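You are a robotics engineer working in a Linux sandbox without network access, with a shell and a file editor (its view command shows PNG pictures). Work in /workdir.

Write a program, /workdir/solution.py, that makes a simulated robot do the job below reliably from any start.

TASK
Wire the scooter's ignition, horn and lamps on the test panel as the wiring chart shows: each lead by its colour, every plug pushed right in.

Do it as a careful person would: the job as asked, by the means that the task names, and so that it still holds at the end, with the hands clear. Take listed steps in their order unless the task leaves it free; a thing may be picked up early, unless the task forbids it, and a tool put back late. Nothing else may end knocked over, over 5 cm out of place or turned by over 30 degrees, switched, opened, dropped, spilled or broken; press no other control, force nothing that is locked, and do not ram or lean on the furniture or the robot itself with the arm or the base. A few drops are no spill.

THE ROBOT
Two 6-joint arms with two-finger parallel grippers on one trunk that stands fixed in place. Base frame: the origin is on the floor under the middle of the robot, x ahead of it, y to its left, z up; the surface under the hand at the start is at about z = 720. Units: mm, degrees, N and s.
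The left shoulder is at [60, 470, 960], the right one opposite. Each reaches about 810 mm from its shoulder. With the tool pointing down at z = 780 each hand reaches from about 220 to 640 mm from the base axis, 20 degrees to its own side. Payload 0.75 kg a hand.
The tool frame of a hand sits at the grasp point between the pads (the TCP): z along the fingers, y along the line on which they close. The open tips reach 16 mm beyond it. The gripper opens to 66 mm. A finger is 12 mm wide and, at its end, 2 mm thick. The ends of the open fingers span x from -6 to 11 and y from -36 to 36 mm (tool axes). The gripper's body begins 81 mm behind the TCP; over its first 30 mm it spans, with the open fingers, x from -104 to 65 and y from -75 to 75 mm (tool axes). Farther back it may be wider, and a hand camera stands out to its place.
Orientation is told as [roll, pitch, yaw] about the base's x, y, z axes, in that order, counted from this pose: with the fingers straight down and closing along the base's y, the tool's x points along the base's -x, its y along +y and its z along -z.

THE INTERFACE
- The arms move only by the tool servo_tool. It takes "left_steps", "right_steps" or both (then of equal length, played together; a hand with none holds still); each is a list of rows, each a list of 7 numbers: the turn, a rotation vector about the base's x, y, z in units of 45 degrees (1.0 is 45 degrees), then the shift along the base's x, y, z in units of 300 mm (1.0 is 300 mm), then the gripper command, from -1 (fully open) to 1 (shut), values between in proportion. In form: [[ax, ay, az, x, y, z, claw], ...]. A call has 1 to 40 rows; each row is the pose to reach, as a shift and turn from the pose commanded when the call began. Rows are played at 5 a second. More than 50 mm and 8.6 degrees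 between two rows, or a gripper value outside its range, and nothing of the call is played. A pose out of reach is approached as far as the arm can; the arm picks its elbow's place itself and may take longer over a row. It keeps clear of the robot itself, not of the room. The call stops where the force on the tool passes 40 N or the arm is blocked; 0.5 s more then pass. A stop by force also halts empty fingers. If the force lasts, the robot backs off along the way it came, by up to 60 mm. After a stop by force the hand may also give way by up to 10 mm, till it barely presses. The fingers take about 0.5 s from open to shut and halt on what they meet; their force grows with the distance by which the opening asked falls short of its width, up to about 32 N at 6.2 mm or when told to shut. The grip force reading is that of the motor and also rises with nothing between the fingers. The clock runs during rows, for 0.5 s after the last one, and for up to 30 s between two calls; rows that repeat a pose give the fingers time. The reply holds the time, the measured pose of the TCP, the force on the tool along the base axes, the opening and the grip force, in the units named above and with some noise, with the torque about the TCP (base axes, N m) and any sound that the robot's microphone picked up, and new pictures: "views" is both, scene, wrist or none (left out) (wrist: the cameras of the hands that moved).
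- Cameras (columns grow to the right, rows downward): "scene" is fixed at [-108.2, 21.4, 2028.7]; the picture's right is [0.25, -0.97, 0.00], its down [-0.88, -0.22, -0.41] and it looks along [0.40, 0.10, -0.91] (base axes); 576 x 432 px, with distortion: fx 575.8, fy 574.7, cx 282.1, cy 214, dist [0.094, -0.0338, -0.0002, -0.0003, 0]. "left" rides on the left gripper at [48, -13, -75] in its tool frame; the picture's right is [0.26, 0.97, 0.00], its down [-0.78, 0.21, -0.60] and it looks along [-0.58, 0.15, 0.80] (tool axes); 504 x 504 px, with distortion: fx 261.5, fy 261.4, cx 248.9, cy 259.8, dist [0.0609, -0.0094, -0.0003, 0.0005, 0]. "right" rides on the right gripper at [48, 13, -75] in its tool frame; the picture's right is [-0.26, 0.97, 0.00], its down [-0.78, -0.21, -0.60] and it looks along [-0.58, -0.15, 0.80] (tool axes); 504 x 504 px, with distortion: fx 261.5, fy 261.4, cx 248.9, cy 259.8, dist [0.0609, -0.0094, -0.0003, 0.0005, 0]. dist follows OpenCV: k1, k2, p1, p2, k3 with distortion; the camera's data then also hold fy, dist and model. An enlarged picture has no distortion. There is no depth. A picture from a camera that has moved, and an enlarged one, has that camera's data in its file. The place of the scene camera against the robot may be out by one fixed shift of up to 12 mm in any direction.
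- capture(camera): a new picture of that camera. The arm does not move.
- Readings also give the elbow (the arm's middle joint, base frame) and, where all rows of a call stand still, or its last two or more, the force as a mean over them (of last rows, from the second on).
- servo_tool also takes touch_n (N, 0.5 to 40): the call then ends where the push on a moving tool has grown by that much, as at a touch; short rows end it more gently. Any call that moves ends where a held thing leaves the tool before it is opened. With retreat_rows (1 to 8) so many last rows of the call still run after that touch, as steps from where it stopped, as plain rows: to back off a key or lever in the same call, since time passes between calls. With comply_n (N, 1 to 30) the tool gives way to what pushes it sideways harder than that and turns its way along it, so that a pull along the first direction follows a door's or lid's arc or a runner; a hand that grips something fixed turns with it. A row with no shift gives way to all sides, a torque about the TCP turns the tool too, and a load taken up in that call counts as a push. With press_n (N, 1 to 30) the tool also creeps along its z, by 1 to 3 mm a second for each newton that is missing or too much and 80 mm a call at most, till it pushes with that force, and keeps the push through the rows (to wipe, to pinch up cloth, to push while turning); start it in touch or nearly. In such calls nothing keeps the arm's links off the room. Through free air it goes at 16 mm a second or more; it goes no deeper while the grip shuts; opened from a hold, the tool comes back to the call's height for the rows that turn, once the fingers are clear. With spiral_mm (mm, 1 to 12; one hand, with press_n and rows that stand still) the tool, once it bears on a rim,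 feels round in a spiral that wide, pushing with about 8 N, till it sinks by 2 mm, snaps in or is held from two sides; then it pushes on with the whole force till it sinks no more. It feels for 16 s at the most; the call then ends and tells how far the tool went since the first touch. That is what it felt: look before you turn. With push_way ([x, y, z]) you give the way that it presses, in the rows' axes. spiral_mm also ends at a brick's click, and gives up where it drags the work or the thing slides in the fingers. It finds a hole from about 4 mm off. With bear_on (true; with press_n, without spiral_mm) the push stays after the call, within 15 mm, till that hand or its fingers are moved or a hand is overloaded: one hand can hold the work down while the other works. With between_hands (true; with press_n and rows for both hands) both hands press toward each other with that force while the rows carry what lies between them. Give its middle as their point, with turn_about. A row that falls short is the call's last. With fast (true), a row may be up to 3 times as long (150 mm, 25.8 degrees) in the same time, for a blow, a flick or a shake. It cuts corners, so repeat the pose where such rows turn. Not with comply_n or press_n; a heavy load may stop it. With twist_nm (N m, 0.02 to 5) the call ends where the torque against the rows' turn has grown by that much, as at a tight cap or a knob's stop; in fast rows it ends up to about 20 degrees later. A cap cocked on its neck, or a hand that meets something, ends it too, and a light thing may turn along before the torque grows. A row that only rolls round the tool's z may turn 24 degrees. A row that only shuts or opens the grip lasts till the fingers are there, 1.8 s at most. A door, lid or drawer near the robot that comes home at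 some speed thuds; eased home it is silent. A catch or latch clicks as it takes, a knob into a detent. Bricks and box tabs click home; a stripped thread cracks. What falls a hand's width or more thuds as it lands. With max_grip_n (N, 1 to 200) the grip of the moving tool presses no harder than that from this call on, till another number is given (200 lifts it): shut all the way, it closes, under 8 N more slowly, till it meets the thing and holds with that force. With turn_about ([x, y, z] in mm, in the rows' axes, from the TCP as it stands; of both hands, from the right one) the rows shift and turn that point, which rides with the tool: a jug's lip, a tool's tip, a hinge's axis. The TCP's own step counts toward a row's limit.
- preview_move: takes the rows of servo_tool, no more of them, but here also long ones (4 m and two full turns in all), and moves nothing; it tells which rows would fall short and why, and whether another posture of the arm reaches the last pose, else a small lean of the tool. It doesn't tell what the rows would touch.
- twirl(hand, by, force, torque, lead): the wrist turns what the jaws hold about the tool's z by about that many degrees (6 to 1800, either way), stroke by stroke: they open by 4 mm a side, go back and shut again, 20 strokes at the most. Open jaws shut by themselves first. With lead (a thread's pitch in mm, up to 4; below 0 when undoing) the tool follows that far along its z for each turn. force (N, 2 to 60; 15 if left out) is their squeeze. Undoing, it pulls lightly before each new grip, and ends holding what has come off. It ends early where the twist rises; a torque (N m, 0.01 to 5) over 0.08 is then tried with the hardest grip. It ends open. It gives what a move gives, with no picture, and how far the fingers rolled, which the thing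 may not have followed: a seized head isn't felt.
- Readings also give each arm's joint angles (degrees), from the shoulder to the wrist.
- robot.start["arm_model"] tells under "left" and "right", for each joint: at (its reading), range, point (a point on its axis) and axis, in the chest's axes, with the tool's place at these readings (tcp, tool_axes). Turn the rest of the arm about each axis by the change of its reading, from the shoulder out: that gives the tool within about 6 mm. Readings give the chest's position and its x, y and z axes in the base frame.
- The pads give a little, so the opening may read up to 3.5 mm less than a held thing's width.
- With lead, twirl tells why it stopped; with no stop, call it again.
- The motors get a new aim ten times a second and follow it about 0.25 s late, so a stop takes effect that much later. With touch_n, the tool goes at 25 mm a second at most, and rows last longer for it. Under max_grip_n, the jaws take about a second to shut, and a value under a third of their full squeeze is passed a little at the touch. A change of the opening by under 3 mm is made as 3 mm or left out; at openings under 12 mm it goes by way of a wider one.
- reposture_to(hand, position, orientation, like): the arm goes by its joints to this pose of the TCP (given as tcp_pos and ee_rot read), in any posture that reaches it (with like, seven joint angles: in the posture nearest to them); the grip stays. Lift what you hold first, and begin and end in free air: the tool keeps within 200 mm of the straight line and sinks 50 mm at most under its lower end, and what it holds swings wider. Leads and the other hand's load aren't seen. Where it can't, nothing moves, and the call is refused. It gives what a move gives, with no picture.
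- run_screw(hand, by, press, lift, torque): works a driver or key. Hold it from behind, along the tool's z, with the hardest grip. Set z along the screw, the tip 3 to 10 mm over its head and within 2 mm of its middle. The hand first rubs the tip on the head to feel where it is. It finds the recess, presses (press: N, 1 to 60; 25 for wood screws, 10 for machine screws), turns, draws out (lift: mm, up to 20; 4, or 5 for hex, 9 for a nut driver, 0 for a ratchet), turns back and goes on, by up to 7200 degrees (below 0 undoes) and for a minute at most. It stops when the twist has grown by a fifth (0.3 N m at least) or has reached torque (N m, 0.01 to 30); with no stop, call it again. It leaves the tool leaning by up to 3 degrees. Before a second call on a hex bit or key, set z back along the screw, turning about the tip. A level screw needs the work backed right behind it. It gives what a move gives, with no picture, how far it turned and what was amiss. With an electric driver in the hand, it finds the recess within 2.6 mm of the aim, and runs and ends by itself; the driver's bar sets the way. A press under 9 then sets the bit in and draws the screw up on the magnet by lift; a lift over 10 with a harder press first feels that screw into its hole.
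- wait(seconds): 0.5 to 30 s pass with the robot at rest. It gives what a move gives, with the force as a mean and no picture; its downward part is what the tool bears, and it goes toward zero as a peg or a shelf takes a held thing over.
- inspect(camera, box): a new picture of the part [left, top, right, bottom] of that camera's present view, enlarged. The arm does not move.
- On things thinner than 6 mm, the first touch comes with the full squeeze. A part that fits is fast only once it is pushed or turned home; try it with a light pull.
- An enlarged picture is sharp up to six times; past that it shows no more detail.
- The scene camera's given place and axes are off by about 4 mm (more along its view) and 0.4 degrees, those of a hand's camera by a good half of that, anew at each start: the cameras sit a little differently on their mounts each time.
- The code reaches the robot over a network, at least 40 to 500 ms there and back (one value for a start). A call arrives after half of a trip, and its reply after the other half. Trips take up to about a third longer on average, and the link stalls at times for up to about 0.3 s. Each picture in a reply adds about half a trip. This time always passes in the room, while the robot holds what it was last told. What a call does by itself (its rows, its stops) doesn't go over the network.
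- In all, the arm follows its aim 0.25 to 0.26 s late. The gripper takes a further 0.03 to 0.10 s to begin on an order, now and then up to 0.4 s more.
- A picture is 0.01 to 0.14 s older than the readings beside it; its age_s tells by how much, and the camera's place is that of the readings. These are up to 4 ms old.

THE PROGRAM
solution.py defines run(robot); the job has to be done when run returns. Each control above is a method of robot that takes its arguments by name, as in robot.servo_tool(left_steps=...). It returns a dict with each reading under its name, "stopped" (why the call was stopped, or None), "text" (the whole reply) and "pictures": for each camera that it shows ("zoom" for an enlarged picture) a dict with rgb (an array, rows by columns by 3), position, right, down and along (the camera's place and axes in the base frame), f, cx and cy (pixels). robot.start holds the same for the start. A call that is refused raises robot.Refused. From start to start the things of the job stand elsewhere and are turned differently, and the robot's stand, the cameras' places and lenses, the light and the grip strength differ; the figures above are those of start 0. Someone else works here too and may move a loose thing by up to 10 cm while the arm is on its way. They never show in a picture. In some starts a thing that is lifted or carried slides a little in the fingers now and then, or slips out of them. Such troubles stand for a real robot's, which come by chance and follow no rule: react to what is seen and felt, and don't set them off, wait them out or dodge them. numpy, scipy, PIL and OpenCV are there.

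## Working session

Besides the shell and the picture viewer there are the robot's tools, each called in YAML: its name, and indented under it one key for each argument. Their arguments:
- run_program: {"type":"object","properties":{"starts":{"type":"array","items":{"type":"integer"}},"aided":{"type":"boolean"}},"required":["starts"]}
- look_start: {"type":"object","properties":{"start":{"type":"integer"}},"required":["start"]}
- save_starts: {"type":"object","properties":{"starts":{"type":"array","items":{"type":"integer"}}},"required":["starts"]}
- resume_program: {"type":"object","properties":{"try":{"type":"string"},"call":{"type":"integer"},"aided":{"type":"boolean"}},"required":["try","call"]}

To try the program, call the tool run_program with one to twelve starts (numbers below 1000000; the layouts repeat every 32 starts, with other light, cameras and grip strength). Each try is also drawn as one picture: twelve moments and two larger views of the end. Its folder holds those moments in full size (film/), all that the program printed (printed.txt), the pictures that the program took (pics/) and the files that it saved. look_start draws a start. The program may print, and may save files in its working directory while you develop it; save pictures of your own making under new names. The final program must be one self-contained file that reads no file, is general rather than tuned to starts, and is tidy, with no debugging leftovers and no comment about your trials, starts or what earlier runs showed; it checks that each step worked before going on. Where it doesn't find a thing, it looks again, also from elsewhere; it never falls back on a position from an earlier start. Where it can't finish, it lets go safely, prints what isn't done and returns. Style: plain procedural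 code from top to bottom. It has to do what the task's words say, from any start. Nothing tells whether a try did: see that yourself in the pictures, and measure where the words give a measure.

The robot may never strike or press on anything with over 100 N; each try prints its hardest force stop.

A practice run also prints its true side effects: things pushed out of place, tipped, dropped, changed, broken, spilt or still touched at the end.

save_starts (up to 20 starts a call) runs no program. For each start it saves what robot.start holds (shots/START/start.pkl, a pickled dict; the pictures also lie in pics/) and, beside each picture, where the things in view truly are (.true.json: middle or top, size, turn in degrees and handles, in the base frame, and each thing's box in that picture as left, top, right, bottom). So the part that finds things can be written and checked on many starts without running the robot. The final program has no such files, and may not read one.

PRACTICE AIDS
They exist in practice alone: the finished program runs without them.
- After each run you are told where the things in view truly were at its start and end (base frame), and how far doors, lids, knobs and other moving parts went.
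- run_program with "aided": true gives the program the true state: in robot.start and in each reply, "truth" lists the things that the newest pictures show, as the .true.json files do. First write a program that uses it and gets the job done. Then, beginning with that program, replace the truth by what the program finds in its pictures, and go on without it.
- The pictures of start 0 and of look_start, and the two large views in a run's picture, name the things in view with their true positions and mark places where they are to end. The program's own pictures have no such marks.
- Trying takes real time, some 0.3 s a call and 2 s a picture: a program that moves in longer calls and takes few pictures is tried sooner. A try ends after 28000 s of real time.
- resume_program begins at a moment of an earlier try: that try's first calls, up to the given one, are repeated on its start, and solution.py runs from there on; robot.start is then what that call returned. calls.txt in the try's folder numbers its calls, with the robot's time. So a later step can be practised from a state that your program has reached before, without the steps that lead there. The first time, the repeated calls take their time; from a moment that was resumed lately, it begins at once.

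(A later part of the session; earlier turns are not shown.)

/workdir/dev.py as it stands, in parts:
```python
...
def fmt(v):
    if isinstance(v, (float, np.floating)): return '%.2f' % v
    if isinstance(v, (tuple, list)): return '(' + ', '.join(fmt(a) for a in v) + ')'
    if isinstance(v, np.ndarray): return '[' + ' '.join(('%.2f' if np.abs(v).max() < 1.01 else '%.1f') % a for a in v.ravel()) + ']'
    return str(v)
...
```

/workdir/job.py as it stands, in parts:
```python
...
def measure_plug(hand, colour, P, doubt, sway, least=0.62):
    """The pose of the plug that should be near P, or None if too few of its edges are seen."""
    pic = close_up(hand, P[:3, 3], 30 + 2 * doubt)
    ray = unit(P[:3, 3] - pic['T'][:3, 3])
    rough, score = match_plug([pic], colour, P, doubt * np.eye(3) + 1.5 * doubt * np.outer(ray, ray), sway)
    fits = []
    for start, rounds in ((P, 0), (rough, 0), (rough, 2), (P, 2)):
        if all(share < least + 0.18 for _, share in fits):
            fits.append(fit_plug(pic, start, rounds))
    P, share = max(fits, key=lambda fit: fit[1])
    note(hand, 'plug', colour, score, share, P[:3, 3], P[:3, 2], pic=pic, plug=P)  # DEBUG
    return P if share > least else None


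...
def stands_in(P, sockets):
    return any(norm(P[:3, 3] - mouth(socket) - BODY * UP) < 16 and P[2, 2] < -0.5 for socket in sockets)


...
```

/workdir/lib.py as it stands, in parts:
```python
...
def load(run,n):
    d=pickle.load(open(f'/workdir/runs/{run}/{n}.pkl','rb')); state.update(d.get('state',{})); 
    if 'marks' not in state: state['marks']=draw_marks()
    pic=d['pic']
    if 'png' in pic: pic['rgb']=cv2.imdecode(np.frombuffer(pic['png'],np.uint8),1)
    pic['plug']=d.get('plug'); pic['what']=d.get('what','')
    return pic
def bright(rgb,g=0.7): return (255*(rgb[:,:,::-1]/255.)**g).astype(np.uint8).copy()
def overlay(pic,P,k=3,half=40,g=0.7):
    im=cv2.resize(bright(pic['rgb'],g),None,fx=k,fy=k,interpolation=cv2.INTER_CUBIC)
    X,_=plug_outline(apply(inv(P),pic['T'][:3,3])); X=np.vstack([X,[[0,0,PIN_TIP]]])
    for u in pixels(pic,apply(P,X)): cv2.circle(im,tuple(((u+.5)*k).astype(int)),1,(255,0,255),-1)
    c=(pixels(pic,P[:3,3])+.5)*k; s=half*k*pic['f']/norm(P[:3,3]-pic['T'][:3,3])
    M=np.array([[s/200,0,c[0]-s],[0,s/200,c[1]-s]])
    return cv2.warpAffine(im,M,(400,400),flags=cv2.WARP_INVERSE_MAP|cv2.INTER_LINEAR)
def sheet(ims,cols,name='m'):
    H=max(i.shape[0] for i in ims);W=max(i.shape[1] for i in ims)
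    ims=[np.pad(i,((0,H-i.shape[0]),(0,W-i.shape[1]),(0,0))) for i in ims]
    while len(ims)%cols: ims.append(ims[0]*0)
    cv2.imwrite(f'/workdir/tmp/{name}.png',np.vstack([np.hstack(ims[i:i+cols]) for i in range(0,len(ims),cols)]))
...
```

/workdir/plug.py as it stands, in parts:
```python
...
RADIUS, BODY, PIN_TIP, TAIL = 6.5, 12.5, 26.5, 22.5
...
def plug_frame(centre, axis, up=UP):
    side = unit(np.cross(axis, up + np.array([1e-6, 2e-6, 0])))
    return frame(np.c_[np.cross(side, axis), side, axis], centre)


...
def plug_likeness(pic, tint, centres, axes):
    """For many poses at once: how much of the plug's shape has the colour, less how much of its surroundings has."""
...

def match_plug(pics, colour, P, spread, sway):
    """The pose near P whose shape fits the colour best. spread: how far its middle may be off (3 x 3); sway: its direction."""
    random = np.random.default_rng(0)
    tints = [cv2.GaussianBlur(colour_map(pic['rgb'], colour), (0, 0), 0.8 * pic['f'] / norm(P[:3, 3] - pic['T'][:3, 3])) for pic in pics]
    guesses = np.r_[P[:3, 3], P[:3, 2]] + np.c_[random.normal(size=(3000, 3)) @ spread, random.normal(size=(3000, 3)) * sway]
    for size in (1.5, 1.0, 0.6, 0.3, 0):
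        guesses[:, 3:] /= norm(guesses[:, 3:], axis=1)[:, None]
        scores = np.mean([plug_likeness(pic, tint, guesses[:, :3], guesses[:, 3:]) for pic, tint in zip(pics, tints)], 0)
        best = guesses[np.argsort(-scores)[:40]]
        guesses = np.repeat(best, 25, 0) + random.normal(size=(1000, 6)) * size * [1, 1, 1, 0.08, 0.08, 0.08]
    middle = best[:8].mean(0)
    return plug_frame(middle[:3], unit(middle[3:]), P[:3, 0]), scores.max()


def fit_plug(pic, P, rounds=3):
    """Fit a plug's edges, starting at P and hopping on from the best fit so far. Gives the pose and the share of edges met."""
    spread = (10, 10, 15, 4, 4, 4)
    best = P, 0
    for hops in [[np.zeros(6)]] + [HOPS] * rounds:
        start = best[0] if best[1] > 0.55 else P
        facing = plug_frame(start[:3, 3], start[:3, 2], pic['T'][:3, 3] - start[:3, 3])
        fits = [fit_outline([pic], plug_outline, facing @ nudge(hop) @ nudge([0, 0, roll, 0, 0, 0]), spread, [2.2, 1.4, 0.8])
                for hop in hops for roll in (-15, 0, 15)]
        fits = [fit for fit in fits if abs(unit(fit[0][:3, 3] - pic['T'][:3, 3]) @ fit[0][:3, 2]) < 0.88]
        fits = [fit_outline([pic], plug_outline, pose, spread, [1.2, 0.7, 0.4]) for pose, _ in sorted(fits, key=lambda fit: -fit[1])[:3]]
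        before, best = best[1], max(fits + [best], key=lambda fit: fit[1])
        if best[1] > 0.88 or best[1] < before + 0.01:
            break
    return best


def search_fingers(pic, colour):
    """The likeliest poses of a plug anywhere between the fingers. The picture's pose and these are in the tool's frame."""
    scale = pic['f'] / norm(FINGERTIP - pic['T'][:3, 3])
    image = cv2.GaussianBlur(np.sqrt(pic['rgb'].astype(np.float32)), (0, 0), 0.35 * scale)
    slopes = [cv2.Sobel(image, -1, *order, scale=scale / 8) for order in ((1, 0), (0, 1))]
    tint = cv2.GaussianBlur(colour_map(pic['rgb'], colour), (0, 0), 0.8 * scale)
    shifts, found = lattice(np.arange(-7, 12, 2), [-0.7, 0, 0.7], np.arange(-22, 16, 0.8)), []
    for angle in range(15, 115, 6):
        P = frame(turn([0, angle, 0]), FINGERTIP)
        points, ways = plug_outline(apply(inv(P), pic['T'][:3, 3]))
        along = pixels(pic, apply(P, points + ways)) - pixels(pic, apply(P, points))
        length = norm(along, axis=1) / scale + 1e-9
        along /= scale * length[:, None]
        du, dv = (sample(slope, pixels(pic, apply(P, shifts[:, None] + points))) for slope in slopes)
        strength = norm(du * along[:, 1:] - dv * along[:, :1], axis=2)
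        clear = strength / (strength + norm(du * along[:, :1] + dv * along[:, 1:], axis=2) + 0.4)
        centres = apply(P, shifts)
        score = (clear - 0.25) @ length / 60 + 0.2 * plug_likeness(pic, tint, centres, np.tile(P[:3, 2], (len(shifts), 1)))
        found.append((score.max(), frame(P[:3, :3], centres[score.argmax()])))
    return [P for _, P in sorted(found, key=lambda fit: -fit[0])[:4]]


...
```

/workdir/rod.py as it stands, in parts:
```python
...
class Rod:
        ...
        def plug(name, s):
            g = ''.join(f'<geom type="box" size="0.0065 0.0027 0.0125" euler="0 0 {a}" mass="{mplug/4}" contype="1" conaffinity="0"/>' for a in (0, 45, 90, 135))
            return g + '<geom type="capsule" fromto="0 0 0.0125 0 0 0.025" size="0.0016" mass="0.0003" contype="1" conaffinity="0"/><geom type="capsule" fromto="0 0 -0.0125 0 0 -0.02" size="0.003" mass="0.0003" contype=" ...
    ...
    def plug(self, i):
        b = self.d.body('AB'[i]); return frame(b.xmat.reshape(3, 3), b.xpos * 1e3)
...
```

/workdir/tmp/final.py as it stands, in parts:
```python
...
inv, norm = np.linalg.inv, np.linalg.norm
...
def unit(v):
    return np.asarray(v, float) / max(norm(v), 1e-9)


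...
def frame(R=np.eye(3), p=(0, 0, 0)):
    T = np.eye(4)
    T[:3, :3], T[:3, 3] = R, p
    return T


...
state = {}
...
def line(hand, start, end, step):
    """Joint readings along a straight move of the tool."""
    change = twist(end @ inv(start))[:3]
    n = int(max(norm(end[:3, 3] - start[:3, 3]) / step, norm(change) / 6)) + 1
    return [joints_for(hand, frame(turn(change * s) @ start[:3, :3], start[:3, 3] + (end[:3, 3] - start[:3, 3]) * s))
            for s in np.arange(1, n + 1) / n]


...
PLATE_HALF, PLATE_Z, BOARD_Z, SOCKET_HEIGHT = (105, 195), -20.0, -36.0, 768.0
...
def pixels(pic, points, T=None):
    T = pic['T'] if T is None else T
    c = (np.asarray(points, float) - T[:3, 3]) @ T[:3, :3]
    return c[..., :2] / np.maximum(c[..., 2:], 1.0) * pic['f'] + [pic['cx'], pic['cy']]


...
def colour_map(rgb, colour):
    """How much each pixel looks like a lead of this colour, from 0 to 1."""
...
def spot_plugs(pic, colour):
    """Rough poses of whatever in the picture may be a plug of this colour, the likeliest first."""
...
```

```bash
cd /workdir && cat > t43.py <<'E'
exec(open('/workdir/lib.py').read())
ims=[]
for n,z in (('p071','p073'),('p077','p082'),('p089','p091')):
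    pic=load('040_start110',n)
    for P in spot_plugs(pic,'white'): print(n,P[:3,3].round(),P[:3,2].round(2),stands_in(P,state['seated']))
    ims+=[bright(pic['rgb']),(255*colour_map(pic['rgb'],'white')[...,None]*np.ones(3)).astype(np.uint8)]
    zp=load('040_start110',z); ims.append(overlay(zp,zp['plug'],k=1)); ims.append((255*colour_map(zp['rgb'],'white')[...,None]*np.ones(3)).astype(np.uint8))
sheet([cv2.resize(i,(450,450)) for i in ims],4)
E
python3 t43.py
```

```text
p071 [-34. -36. -10.] [ 0.52 -0.3  -0.8 ] False
p071 [-130.   45.  -66.] [-0.86  0.1   0.5 ] False
p071 [  3. -68. -21.] [-0.5   0.38  0.78] False
p071 [-70. 153. -18.] [ 0.4   0.26 -0.88] False
p071 [ -24. -119.  -27.] [-0.48  0.5   0.72] False
p071 [ 34. -44.  -8.] [ 0.7  -0.38 -0.61] False
p071 [ -86. -138.  -49.] [-0.17  0.65  0.74] False
p071 [ -91. -168.  -34.] [-0.29  0.84  0.45] False
p071 [ 158. -236.  -23.] [-0.71  0.54  0.45] False
p071 [ -32. -154.  -14.] [-0.47  0.65  0.59] False
p077 [ 111. -167.  -14.] [-0.79  0.47  0.39] False
p077 [-29. 162. -19.] [-0.4  -0.41  0.82] False
p077 [-67. 126. -28.] [ 0.42  0.33 -0.84] False
p077 [ -63. -144.  -38.] [ 0.5  -0.51 -0.7 ] False
p077 [-129.   51.  -67.] [-0.9  -0.02  0.44] False
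p077 [-22. 141. -29.] [-0.45 -0.38  0.81] False
p077 [-54. 157. -21.] [ 0.42  0.4  -0.82] False
p077 [108.  59. -17.] [-0.77 -0.08  0.63] False
p077 [ -96. -114.  -15.] [ 0.43 -0.49 -0.76] False
p077 [176.  76. -36.] [-0.87 -0.06  0.49] False
p089 [-24. 141. -27.] [ 0.53  0.38 -0.76] False
p089 [-132.   52.  -68.] [-0.91 -0.02  0.42] False
p089 [-41. -51.   1.] [-0.5   0.29  0.82] False
p089 [ 39. -48. -15.] [-0.6   0.16  0.79] False
p089 [ 144. -100.   -6.] [-0.96  0.28 -0.07] False
p089 [161.  72. -23.] [-0.13 -0.93 -0.33] False
p089 [ -91. -124.  -33.] [0.96 0.2  0.17] False
p089 [ -30. -154.  -17.] [-0.51  0.58  0.63] False
p089 [ -96. -160.  -19.] [-0.31  0.36  0.88] False
p089 [ 155. -242.  -19.] [-0.69  0.57  0.45] False
```

View /workdir/tmp/m.png

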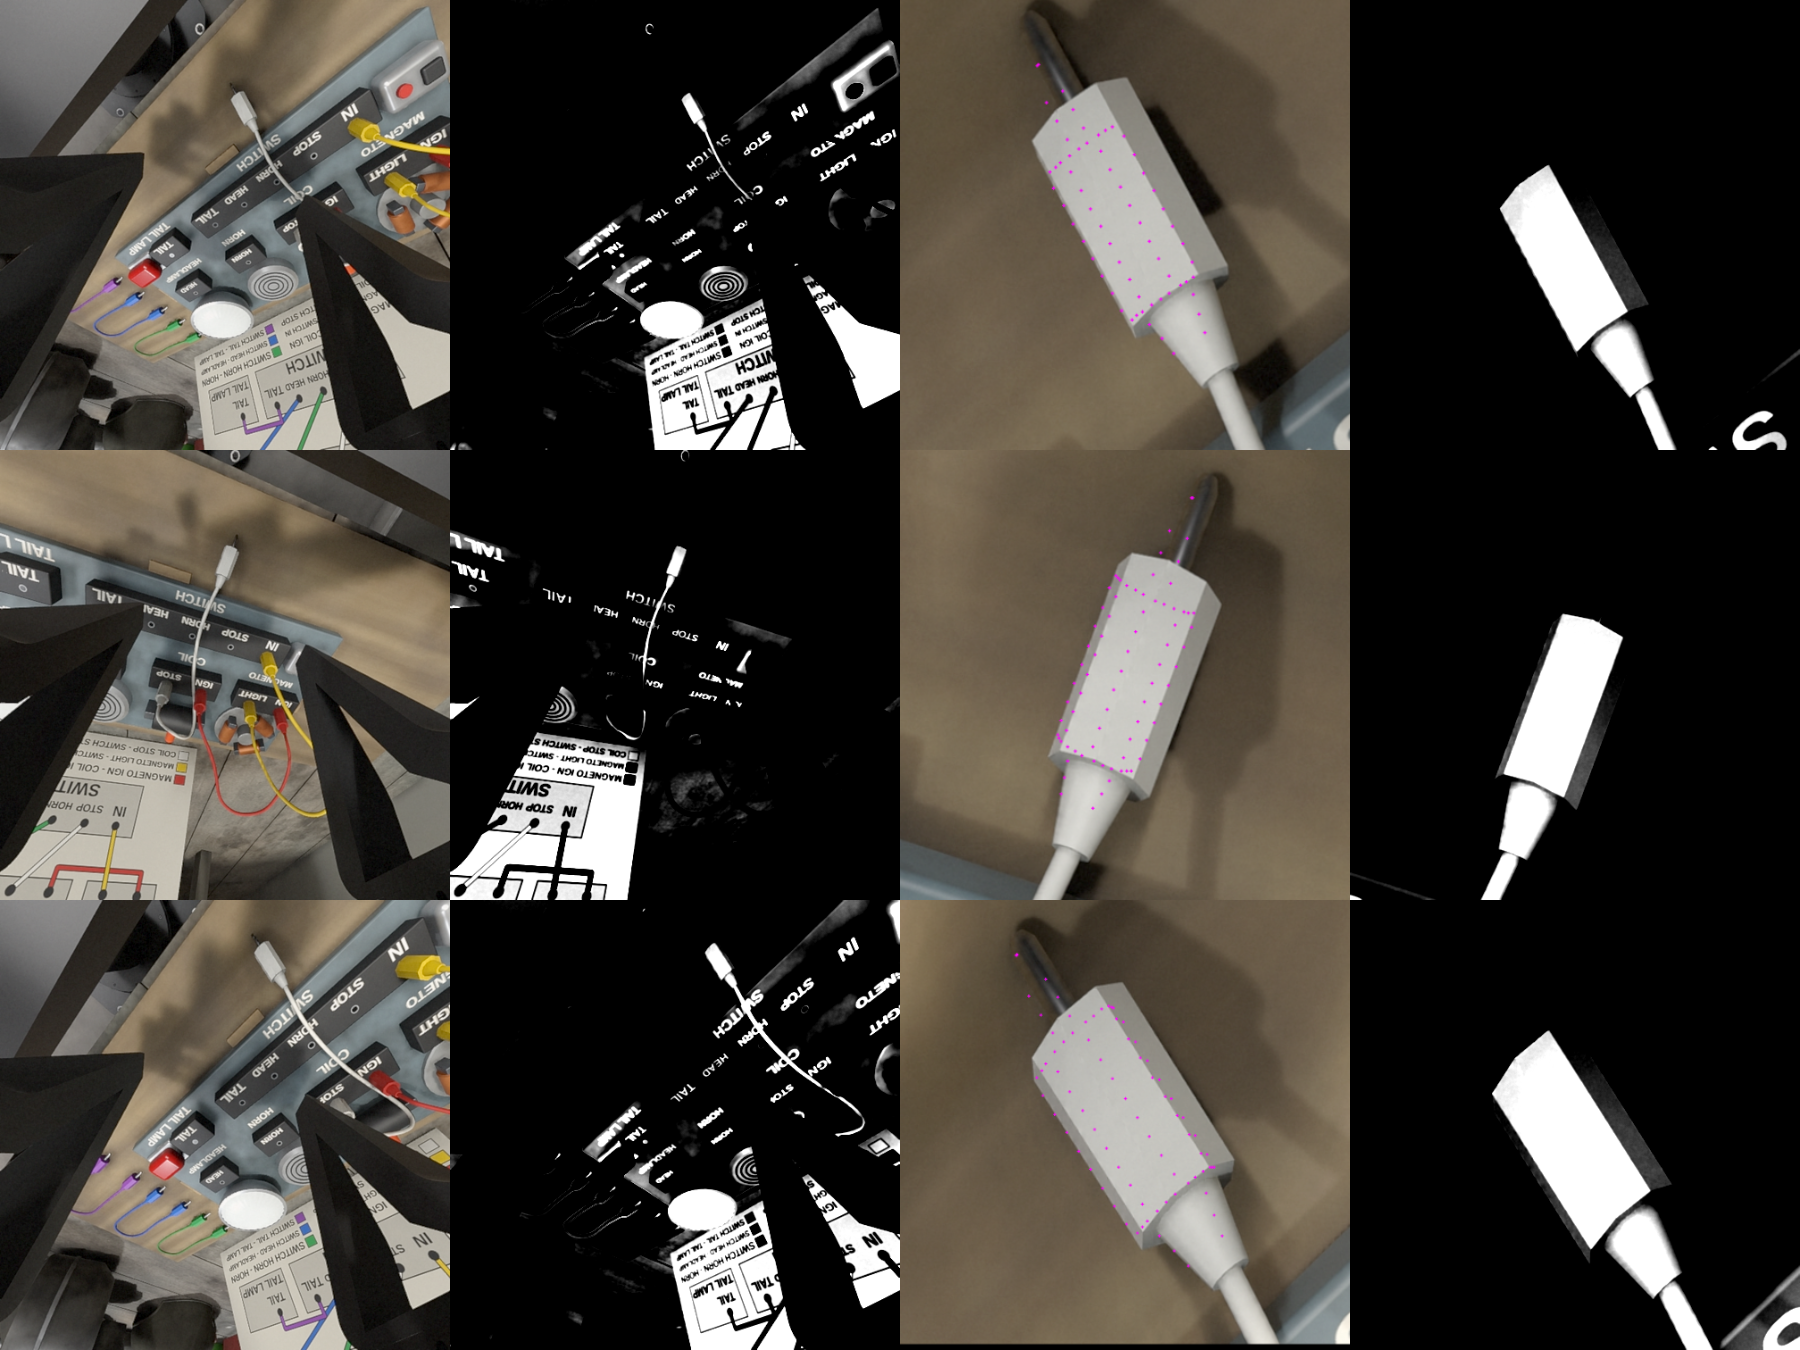

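```bash
cd /workdir && cp plug.py plug_v1.py && python3 - <<'E'
s=open('plug.py').read()
old=s[s.index('def match_plug('):s.index('def fit_plug(')]
new='''def match_plug(pic, colour, P, spread, sway):
    """The pose near P, and above the board, whose shape fits the colour best. spread: how far its middle may be off (3 x 3); sway: its direction."""
    random = np.random.default_rng(0)
    tint = cv2.GaussianBlur(colour_map(pic['rgb'], colour), (0, 0), 0.8 * pic['f'] / norm(P[:3, 3] - pic['T'][:3, 3]))
    guesses = np.r_[P[:3, 3], P[:3, 2]] + np.c_[random.normal(size=(3000, 3)) @ spread, random.normal(size=(3000, 3)) * sway]
    for size in (1.5, 1.0, 0.6, 0.3, 0):
        guesses[:, 3:] /= norm(guesses[:, 3:], axis=1)[:, None]
        sunk = BOARD_Z + RADIUS + BODY * np.abs(guesses[:, 5]) - 4 - guesses[:, 2]
        scores = plug_likeness(pic, tint, guesses[:, :3], guesses[:, 3:]) - sunk.clip(0) / 25
        best = guesses[np.argsort(-scores)[:40]]
        guesses = np.repeat(best, 25, 0) + random.normal(size=(1000, 6)) * size * [1, 1, 1, 0.08, 0.08, 0.08]
    middle = best[:8].mean(0)
    return plug_frame(middle[:3], unit(middle[3:]), P[:3, 0]), scores.max()


'''
s=s.replace(old,new).replace('match_plug([pic], colour','match_plug(pic, colour')
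open('plug.py','w').write(s)
s=open('job.py').read()
s=s.replace('match_plug([pic], colour','match_plug(pic, colour')
open('job.py','w').write(s)
E
cat > t44.py <<'E'
exec(open('/workdir/lib.py').read())
import re,sys,time
# for each overlook followed by a plug picture that was accepted (or given), redo spot + measure on the saved zoom
def note(*a,**k): pass
def trial(run,n,z,colour):
    pic=load(run,n); zp=load(run,z)
    global close_up
    close_up=lambda *a: zp
    roughs=[r for r in spot_plugs(pic,colour) if not stands_in(r,state['seated'])]
    d=[norm(pixels(zp,r[:3,3])-252)/ (zp['f']/norm(r[:3,3]-zp['T'][:3,3])) for r in roughs]
    if not d or min(d)>15: return 'notspotted'
    i=int(np.argmin(d)); P=measure_plug('left',colour,roughs[i],4,0.3)
    return 'rank%d '%i+('FAIL' if P is None else 'ok %.1f'%norm(P[:3,3]-zp['plug'][:3,3]))
if sys.argv[1]=='x':
    for n,z in (('p071','p073'),('p077','p082'),('p089','p091'),('p095','p097')): print(n,trial('040_start110',n,z,'white'))
else:
  for run in sys.argv[1:]:
    last=None; out=[]
    for l in open(f'runs/{run}/printed.txt'):
        w=l.split()
        if len(w)<4: continue
        if w[2]=='overlook': last=w[3]
        elif w[2]=='grasp': last=None
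        elif w[2]=='plug' and last and float(w[6])>0.62: out.append(w[4][0]+':'+trial(run,last,w[3],w[4]))
    print(run,' | '.join(out),flush=True)
E
python3 t44.py x; (timeout 500 python3 t44.py 040_start96 040_start98 040_start106 040_start110 > tmp/a.txt & timeout 500 python3 t44.py 040_start115 040_start117 040_start120 040_start126 > tmp/b.txt; wait); cat tmp/a.txt tmp/b.txt
```

```text
p071 rank4 FAIL
p077 rank6 FAIL
p089 rank3 ok 38.7
p095 rank1 FAIL
040_start96 r:rank0 ok 0.0 | r:rank1 ok 0.0 | r:rank0 FAIL | y:rank0 ok 0.0 | y:rank1 ok 0.0 | y:rank0 ok 0.0 | w:rank0 ok 0.2 | w:rank3 FAIL | w:rank3 ok 0.0 | g:rank0 ok 0.0 | g:rank1 ok 0.0 | g:rank0 ok 0.0 | b:rank0 ok 0.0 | b:rank1 ok 0.0 | b:rank0 ok 0.0 | p:rank0 ok 0.0 | p:rank1 ok 0.0 | p:rank0 ok 0.3
040_start98 r:rank0 ok 0.0 | r:rank1 ok 0.3 | r:rank0 ok 0.0 | y:rank0 ok 0.0 | y:rank1 ok 0.0 | y:rank0 ok 0.0 | w:rank0 ok 0.0 | w:rank6 ok 0.0 | w:rank1 ok 0.0 | g:rank0 ok 0.0 | g:rank1 ok 0.0 | g:rank0 ok 0.0 | b:rank0 ok 0.0 | b:rank1 ok 0.0 | b:rank2 ok 0.0 | p:rank0 ok 0.0 | p:rank1 ok 0.0 | p:rank0 ok 0.0
040_start106 r:rank0 ok 0.0 | r:rank1 ok 0.0 | r:rank0 ok 0.1 | y:rank0 ok 0.0 | y:rank1 ok 0.0 | y:rank0 ok 0.0 | w:rank0 ok 0.0 | w:rank4 FAIL | w:rank0 ok 0.0 | g:rank0 ok 0.0 | g:rank1 ok 0.0 | g:rank0 ok 0.0 | b:rank0 ok 0.0 | b:rank1 ok 0.0 | b:rank0 ok 0.0 | p:rank0 ok 0.0 | p:rank1 ok 0.0 | p:rank0 ok 0.0
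040_start110 r:rank0 ok 0.0 | r:rank1 ok 0.0 | r:rank0 ok 0.0 | y:rank0 ok 0.0 | y:rank1 ok 0.0 | y:rank0 ok 0.0 | w:rank0 ok 0.0 | w:rank5 ok 0.0 | w:rank1 FAIL | g:rank0 ok 0.0 | g:rank1 ok 0.0 | g:rank0 ok 0.0 | b:rank0 ok 0.0 | b:rank1 ok 0.0 | b:rank1 ok 0.0 | p:rank0 ok 0.0 | p:rank1 ok 0.0 | p:rank0 ok 0.4
040_start115 r:rank0 ok 0.0 | r:rank1 ok 0.0 | r:rank0 ok 0.0 | y:rank0 ok 0.0 | y:rank2 ok 0.0 | y:rank0 FAIL | w:rank0 ok 0.0 | w:rank1 ok 0.0 | w:rank0 ok 0.0 | g:rank0 ok 0.0 | g:rank1 ok 0.0 | g:rank0 ok 0.0 | b:rank0 ok 0.0 | b:rank1 ok 0.0 | b:rank0 ok 0.0 | p:rank0 ok 0.1 | p:rank1 ok 0.0 | p:rank0 ok 0.0
040_start117 r:rank0 ok 0.0 | r:rank1 ok 0.0 | r:rank0 ok 0.1 | y:rank0 ok 0.1 | y:rank1 ok 0.0 | y:rank0 ok 0.0 | w:rank0 ok 0.1 | w:rank3 ok 0.1 | w:rank0 ok 0.0 | g:rank0 ok 0.0 | g:rank1 ok 0.0 | g:rank0 ok 0.0 | b:rank0 ok 0.0 | b:rank1 ok 0.0 | b:rank1 ok 0.0 | p:rank0 ok 0.0 | p:rank1 ok 0.0 | p:rank0 ok 0.0
040_start120 r:rank0 ok 0.0 | r:rank1 ok 0.0 | r:rank0 ok 0.0 | y:rank0 ok 0.0 | y:rank1 ok 0.0 | y:rank0 ok 0.0 | w:rank0 ok 0.1 | w:rank4 ok 0.0 | w:rank0 ok 0.0 | g:rank0 ok 0.0 | g:rank1 ok 0.0 | g:rank0 ok 0.0 | b:rank0 ok 0.0 | b:rank1 ok 0.0 | b:rank1 ok 0.0 | p:rank0 ok 0.0 | p:rank1 ok 0.0 | p:rank0 ok 0.0
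040_start126 r:rank0 ok 0.0 | r:rank1 ok 0.0 | r:rank0 ok 0.0 | y:rank0 ok 0.0 | y:rank1 ok 0.0 | y:rank0 ok 0.0 | w:rank0 ok 0.0 | w:rank5 ok 0.1 | w:rank1 ok 0.1 | g:rank0 ok 0.0 | g:rank1 ok 0.0 | g:rank0 ok 0.0 | g:rank0 ok 0.0 | b:rank0 ok 0.0 | b:rank1 ok 0.0 | b:rank1 ok 0.0 | p:rank0 ok 0.0 | p:rank1 ok 0.0 | p:rank0 ok 0.0
```

```bash
cd /workdir && python3 - <<'E'
s=open('job.py').read()
old="""    P, share = max(fits, key=lambda fit: fit[1])
    note(hand, 'plug', colour"""
new="""    if all(share < least + 0.05 for _, share in fits):
        fits.append(fit_plug(pic, max((fit_plug(pic, start, 0) for start in lookalikes(rough, ray)), key=lambda fit: fit[1])[0]))
    P, share = max(fits, key=lambda fit: fit[1])
    note(hand, 'plug', colour"""
assert old in s
s=s.replace(old,new)
open('job.py','w').write(s)
s=open('plug.py').read()
s=s.replace('''def search_fingers(''','''def lookalikes(P, ray):
    """Poses that look much like P along a line of sight: nearer or farther, and tipped along that line."""
    across = unit(P[:3, 2] - ray * (P[:3, 2] @ ray))
    return [plug_frame(P[:3, 3] + depth * ray, unit(across + tip * ray)) for depth in (-28, -14, 0, 14) for tip in (-0.7, -0.25, 0.25, 0.7)]


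def search_fingers(''')
open('plug.py','w').write(s)
E
time python3 t44.py x; (timeout 500 python3 t44.py 040_start96 040_start106  > tmp/a.txt & timeout 500 python3 t44.py 040_start115 040_start110 > tmp/b.txt; wait); cat tmp/a.txt tmp/b.txt
```

```text
p071 rank4 FAIL
p077 rank6 FAIL
p089 rank3 ok 38.7
p095 rank1 FAIL
040_start96 r:rank0 ok 0.0 | r:rank1 ok 0.0 | r:rank0 ok 0.5 | y:rank0 ok 0.0 | y:rank1 ok 0.0 | y:rank0 ok 0.0 | w:rank0 ok 0.2 | w:rank3 FAIL | w:rank3 ok 0.0 | g:rank0 ok 0.0 | g:rank1 ok 0.0 | g:rank0 ok 0.0 | b:rank0 ok 0.0 | b:rank1 ok 0.0 | b:rank0 ok 0.0 | p:rank0 ok 0.0 | p:rank1 ok 0.0 | p:rank0 ok 0.3
040_start106 r:rank0 ok 0.0 | r:rank1 ok 0.0 | r:rank0 ok 0.1 | y:rank0 ok 0.0 | y:rank1 ok 0.0 | y:rank0 ok 0.0 | w:rank0 ok 0.0 | w:rank4 FAIL | w:rank0 ok 0.0 | g:rank0 ok 0.0 | g:rank1 ok 0.0 | g:rank0 ok 0.0 | b:rank0 ok 0.0 | b:rank1 ok 0.0 | b:rank0 ok 0.0 | p:rank0 ok 0.0 | p:rank1 ok 0.0 | p:rank0 ok 0.0
040_start115 r:rank0 ok 0.0 | r:rank1 ok 0.0 | r:rank0 ok 0.0 | y:rank0 ok 0.0 | y:rank2 ok 0.0 | y:rank0 FAIL | w:rank0 ok 0.0 | w:rank1 ok 0.0 | w:rank0 ok 0.0 | g:rank0 ok 0.0 | g:rank1 ok 0.0 | g:rank0 ok 0.0 | b:rank0 ok 0.0 | b:rank1 ok 0.0 | b:rank0 ok 0.0 | p:rank0 ok 0.1 | p:rank1 ok 0.0 | p:rank0 ok 0.0
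040_start110 r:rank0 ok 0.0 | r:rank1 ok 0.0 | r:rank0 ok 0.0 | y:rank0 ok 0.0 | y:rank1 ok 0.0 | y:rank0 ok 0.0 | w:rank0 ok 0.0 | w:rank5 ok 0.0 | w:rank1 FAIL | g:rank0 ok 0.0 | g:rank1 ok 0.0 | g:rank0 ok 0.0 | b:rank0 ok 0.0 | b:rank1 ok 0.0 | b:rank1 ok 0.0 | p:rank0 ok 0.0 | p:rank1 ok 0.0 | p:rank0 ok 0.4
real	0m13.558s
user	0m10.231s
sys	0m3.582s
```

```bash
cd /workdir && cat > t45.py <<'E'
exec(open('/workdir/lib.py').read())
import re
ims=[]
def note(hand,what,*v,pic=None,plug=None):
    print('   ',[fmt(a) for a in v]); ims.append(overlay(pic,plug,k=1))
def trial(run,n,z,colour):
    pic=load(run,n); zp=load(run,z)
    global close_up
    close_up=lambda *a: zp
    roughs=[r for r in spot_plugs(pic,colour) if not stands_in(r,state['seated'])]
    d=[norm(pixels(zp,r[:3,3])-252)/ (zp['f']/norm(r[:3,3]-zp['T'][:3,3])) for r in roughs]
    i=int(np.argmin(d)); print(run,n,'rough',roughs[i][:3,3].round(),roughs[i][:3,2].round(2),'logged',zp['plug'][:3,3].round(),zp['plug'][:3,2].round(2))
    ims.append(overlay(zp,roughs[i],k=1))
    P=measure_plug('left',colour,roughs[i],4,0.3)
for n,z in (('p071','p073'),('p077','p082'),('p095','p097')): trial('040_start110',n,z,'white')
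def seq(run):
    last=None; out=[]
    for l in open(f'runs/{run}/printed.txt'):
        w=l.split()
        if len(w)<4: continue
        if w[2]=='overlook': last=w[3]
        elif w[2]=='grasp': last=None
        elif w[2]=='plug' and last and float(w[6])>0.62: out.append((run,last,w[3],w[4]))
    return out
trial(*seq('040_start115')[5]); trial(*seq('040_start96')[7]); trial(*seq('040_start106')[7])
sheet(ims,4)
E
python3 t45.py
```

```text
040_start110 p071 rough [-136.   48.  -24.] [-0.73  0.15  0.66] logged [-122.   43.  -98.] [-0.97  0.11 -0.23]
    ['white', '0.81', '0.46', '[-136.9 48.6 -16.5]', '[-0.99 0.11 -0.12]']
040_start110 p077 rough [-138.   45.    5.] [-0.27  0.05  0.96] logged [-124.   52.  -84.] [-1.    0.07 -0.01]
    ['white', '0.86', '0.22', '[-140.0 38.3 16.5]', '[0.05 0.99 0.13]']
040_start110 p095 rough [-142.   53.  -11.] [-0.38 -0.12 -0.92] logged [-135.   49.  -22.] [-0.88  0.1  -0.46]
    ['white', '0.94', '0.50', '[-137.1 49.0 -22.9]', '[-0.64 -0.04 -0.77]']
040_start115 p049 rough [-15. 214.   4.] [-0.13 -0.04  0.99] logged [-16. 215. -25.] [-0.92  0.3  -0.25]
    ['yellow', '0.91', '0.24', '[-17.1 219.8 23.5]', '[0.88 -0.02 -0.47]']
040_start96 p055 rough [-72. 248. -16.] [ 0.13 -0.56 -0.82] logged [-70. 253. -28.] [ 0.   -1.   -0.02]
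    ['white', '0.94', '0.50', '[-71.1 253.2 -19.8]', '[0.12 -0.69 -0.72]']
040_start106 p062 rough [-73. 246. -18.] [ 0.07 -0.04 -1.  ] logged [-69. 253. -28.] [ 0.   -1.   -0.02]
    ['white', '0.86', '0.18', '[-68.8 250.0 5.4]', '[-0.42 -0.29 -0.86]']
```

View /workdir/tmp/m.png

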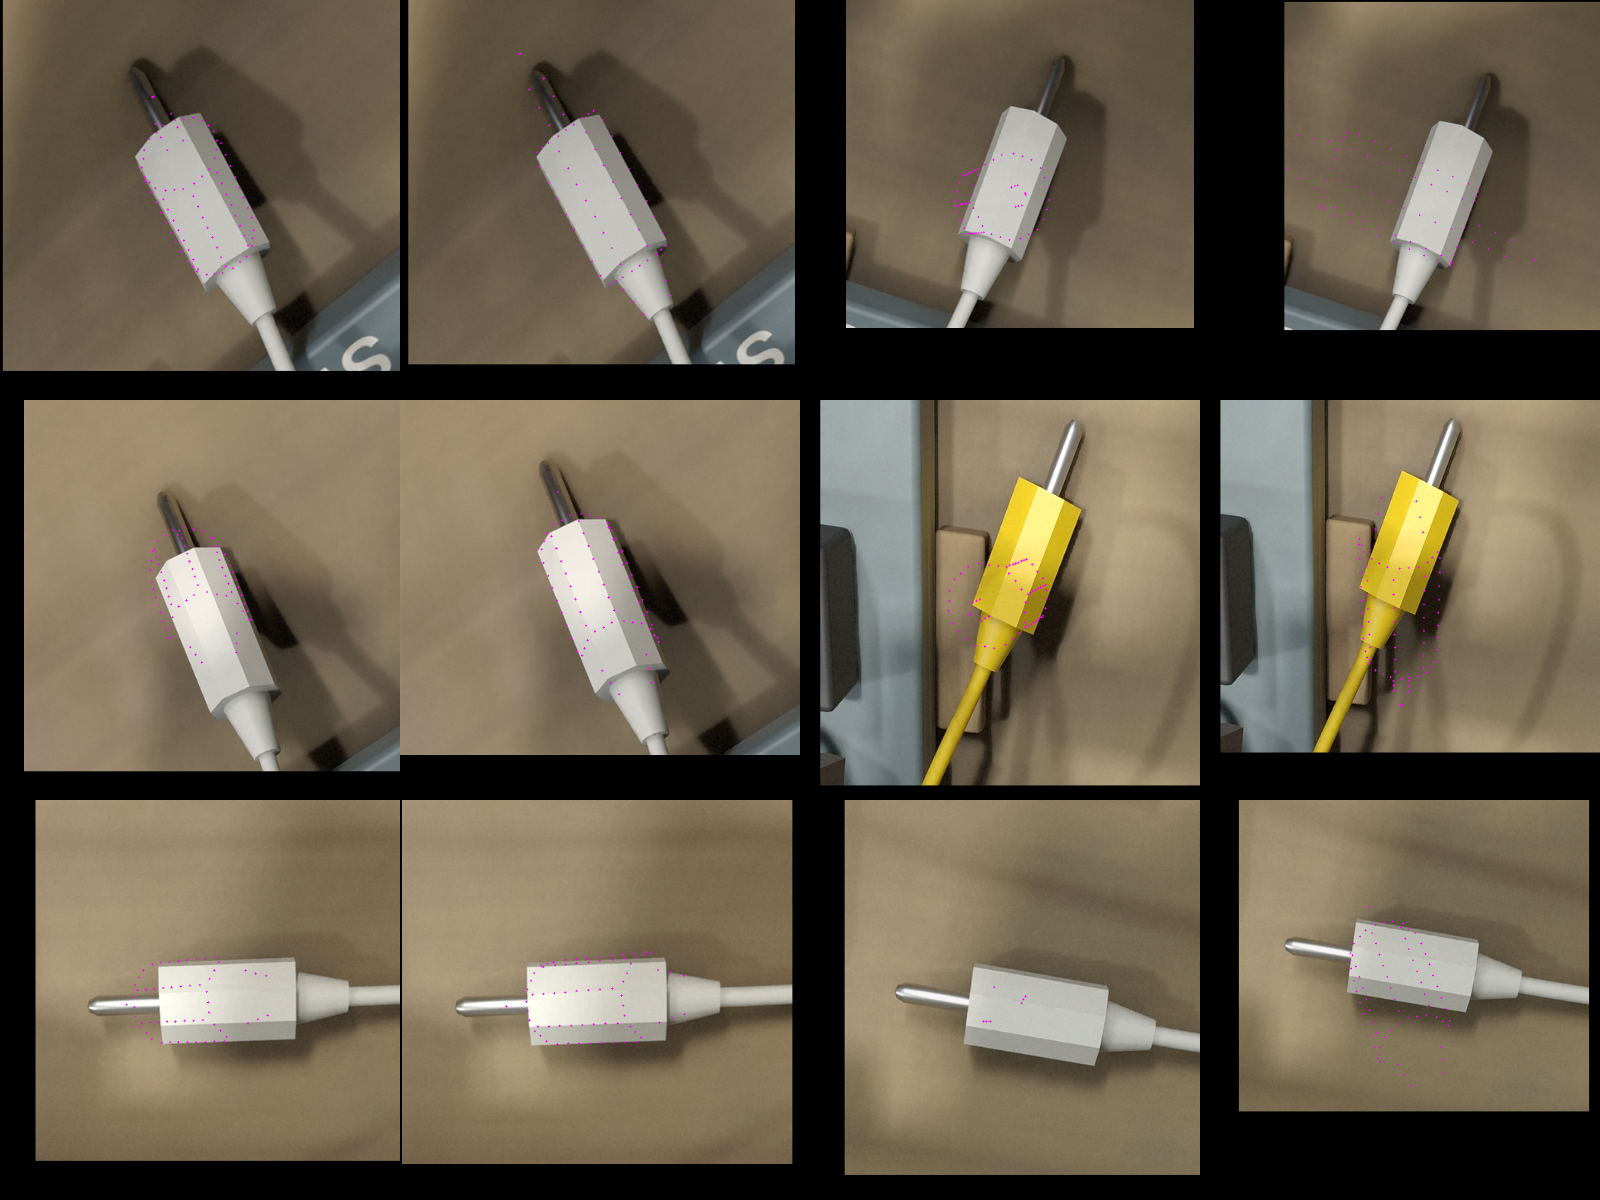

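```bash
cd /workdir && python3 - <<'E'
s=open('plug.py').read()
old="""        scores = plug_likeness(pic, tint, guesses[:, :3], guesses[:, 3:]) - sunk.clip(0) / 25
"""
new="""        end_on = np.abs(guesses[:, 3:] @ unit(P[:3, 3] - pic['T'][:3, 3]))
        scores = plug_likeness(pic, tint, guesses[:, :3], guesses[:, 3:]) - sunk.clip(0) / KS - (end_on - KE).clip(0) * KW
"""
assert old in s
open('plug.py','w').write(s.replace(old,new))
E
cat > t46.py <<'E'
exec(open('/workdir/lib.py').read())
import sys,glob
def seq(run):
    last=None; out=[]
    for l in open(f'runs/{run}/printed.txt'):
        w=l.split()
        if len(w)<4: continue
        if w[2]=='overlook': last=w[3]
        elif w[2]=='grasp': last=None
        elif w[2]=='plug' and last and float(w[6])>0.7: out.append((run,last,w[3],w[4]))
    return out
items=[i for r in sorted(glob.glob('runs/040_*')+glob.glob('runs/035_*')) for i in seq(r[5:])]
data=[]
for run,n,z,c in items:
    pic=load(run,n); zp=load(run,z); P=zp['plug']
    if P[2,3]>0: continue
    ray=unit(P[:3,3]-pic['T'][:3,3]); place=P[:3,3]+ray*(PLATE_Z-P[2,3])/ray[2]
    data.append((pic,c,P,place,ray))
for KS,KE,KW in eval(sys.argv[1]):
    errs=[];sc=[]
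    for pic,c,P,place,ray in data:
        R,s=match_plug(pic,c,frame(p=place),3*np.eye(3)+12*np.outer(ray,ray),(10,10,3))
        errs.append((np.degrees(np.arccos(np.clip(R[:3,2]@P[:3,2],-1,1))),abs((R[:3,3]-P[:3,3])@ray))); sc.append(s)
    e=np.array(errs); print(KS,KE,KW,len(e),'angle>25',(e[:,0]>25).sum(),'>40',(e[:,0]>40).sum(),'>90',(e[:,0]>90).sum(),'depth>15',(e[:,1]>15).sum(),'>30',(e[:,1]>30).sum(),'median',np.median(e,0),'minscore',np.sort(sc)[:3],flush=True)
E
(timeout 560 python3 t46.py "[(1e9,1,0),(25,1,0),(25,0.6,1),(25,0.4,0.7)]" > tmp/a.txt & timeout 560 python3 t46.py "[(25,0.3,0.4),(50,0.4,0.7),(100,0.4,0.7),(50,0.2,0.5)]" > tmp/b.txt; wait); cat tmp/a.txt tmp/b.txt
```

```text
1000000000.0 1 0 275 angle>25 119 >40 16 >90 0 depth>15 82 >30 9 median [23.33 11.47] minscore [0.77 0.79 0.83]
25 1 0 275 angle>25 128 >40 31 >90 0 depth>15 15 >30 0 median [24.34  2.26] minscore [0.73 0.74 0.78]
25 0.6 1 275 angle>25 112 >40 25 >90 0 depth>15 13 >30 0 median [22.97  2.23] minscore [0.73 0.74 0.76]
25 0.4 0.7 275 angle>25 47 >40 5 >90 0 depth>15 6 >30 0 median [14.49  1.92] minscore [0.73 0.73 0.76]
25 0.3 0.4 275 angle>25 36 >40 0 >90 0 depth>15 2 >30 0 median [10.03  2.63] minscore [0.72 0.73 0.74]
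50 0.4 0.7 275 angle>25 54 >40 8 >90 0 depth>15 7 >30 0 median [14.66  1.94] minscore [0.73 0.74 0.75]
100 0.4 0.7 275 angle>25 55 >40 9 >90 0 depth>15 4 >30 0 median [14.49  2.1 ] minscore [0.73 0.74 0.76]
50 0.2 0.5 275 angle>25 19 >40 0 >90 0 depth>15 7 >30 0 median [8.11 3.44] minscore [0.72 0.73 0.73]
```

```bash
cd /workdir && sed -i 's|sunk.clip(0) / KS - (end_on - KE).clip(0) \* KW|sunk.clip(0) / 25 - 0.45 * (end_on - 0.25).clip(0)|' plug.py && python3 - <<'E'
s=open('/workdir/plug.py').read()
s=s.replace('''"""The pose near P, and above the board, whose shape fits the colour best. spread: how far its middle may be off (3 x 3); sway: its direction."""''','''"""The pose near P whose shape fits the colour best, without sinking into the board or shrinking to an end-on view.
    spread: how far its middle may be off (3 x 3); sway: how far its direction may."""''')
open('/workdir/plug.py','w').write(s)
E
python3 t44.py x; (timeout 500 python3 t44.py 040_start96 040_start98 040_start106 040_start110 035_start57 035_start65 035_start67 > tmp/a.txt & timeout 500 python3 t44.py 040_start115 040_start117 040_start120 040_start126 035_start77 035_start81 035_start87 > tmp/b.txt; wait); cat tmp/a.txt tmp/b.txt | sed -e 's/rank//g' -e 's/ ok 0.[0-9]//g'
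```

```text
p071 rank0 ok 77.2
p077 rank0 ok 63.4
p089 rank0 ok 38.7
p095 rank0 ok 0.0
040_start96 r:0 | r:1 | r:0 | y:0 | y:1 | y:0 | w:0 | w:1 | w:0 | g:0 | g:1 | g:0 | b:0 | b:1 | b:0 | p:0 | p:1 | p:0
040_start98 r:0 | r:1 | r:0 | y:0 | y:1 | y:0 | w:0 | w:1 | w:0 | g:0 | g:1 | g:0 | b:0 | b:1 | b:0 | p:0 | p:1 | p:0
040_start106 r:0 | r:1 | r:0 | y:0 | y:1 | y:0 | w:0 | w:2 | w:0 | g:0 | g:1 | g:0 | b:0 | b:1 | b:0 | p:0 | p:1 | p:0
040_start110 r:0 | r:1 | r:0 | y:0 | y:1 | y:0 | w:0 | w:1 | w:0 | g:0 | g:1 | g:0 | b:0 | b:1 | b:0 | p:0 | p:1 | p:0
035_start57 r:0 | r:1 | r:0 | y:0 | y:1 | y:0 | w:0 | w:1 | w:2 | g:0 | g:1 | g:0 | b:0 | b:1 | b:0 | p:0 | p:1 | p:0
035_start65 r:0 | r:1 | r:0 | y:0 | y:1 | y:0 | w:0 | w:1 | w:0 | g:0 | g:1 | g:0 | b:0 | b:1 | b:0 | p:0 | p:1 | p:0 | p:0 | p:0 | p:0 | p:0 | p:0 | p:0 | p:0 | p:0 | p:0 | p:0 | p:0 | p:0 | p:0 | p:0 | p:0 | p:0 | p:0 | p:0 | p:0 | p:0
035_start67 r:0 | r:1 | r:0 | y:0 | y:1 | y:0 | w:0 | w:1 | w:0 | g:0 | g:1 | g:0 | b:0 | b:1 | b:0 | p:0 | p:1 | p:2 | p:0 | p:0 | p:0
040_start115 r:0 | r:1 | r:0 | y:0 | y:1 | y:0 | w:0 | w:1 | w:0 | g:0 | g:1 | g:0 | b:0 | b:1 | b:0 | p:0 | p:1 | p:0
040_start117 r:0 | r:1 | r:0 | y:0 | y:1 | y:0 | w:0 | w:1 | w:0 | g:0 | g:1 | g:0 | b:0 | b:1 | b:0 | p:0 | p:1 | p:0
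040_start120 r:0 | r:1 | r:0 | y:0 | y:1 | y:0 | w:0 | w:1 | w:0 | g:0 | g:1 | g:0 | b:0 | b:1 | b:0 | p:0 | p:1 | p:0
040_start126 r:0 | r:1 | r:0 | y:0 | y:1 | y:0 | w:0 | w:1 | w:0 | g:0 | g:1 | g:0 | g:0 | b:0 | b:1 | b:0 | p:0 | p:1 | p:0
035_start77 r:0 | r:1 | r:0 | y:0 | y:1 | y:0 | w:0 | w:1 | w:0 | g:0 | g:1 | g:0 | b:0 | b:1 | b:0 | b:0 | p:0 | p:1 | p:0
035_start81 r:0 | r:1 | r:0 | y:0 | y:1 | y:0 | w:0 | w:0 | w:1 | w:0 | g:0 | g:1 | g:0 | b:0 | b:1 | b:1 | p:0 | p:1 | p:0
035_start87 r:0 | r:1 | r:0 | y:0 | y:1 | y:0 | w:0 | w:1 | w:0 | g:0 | g:1 | g:0 | b:0 | b:1 | b:0 | p:0 | p:1 | p:0
```

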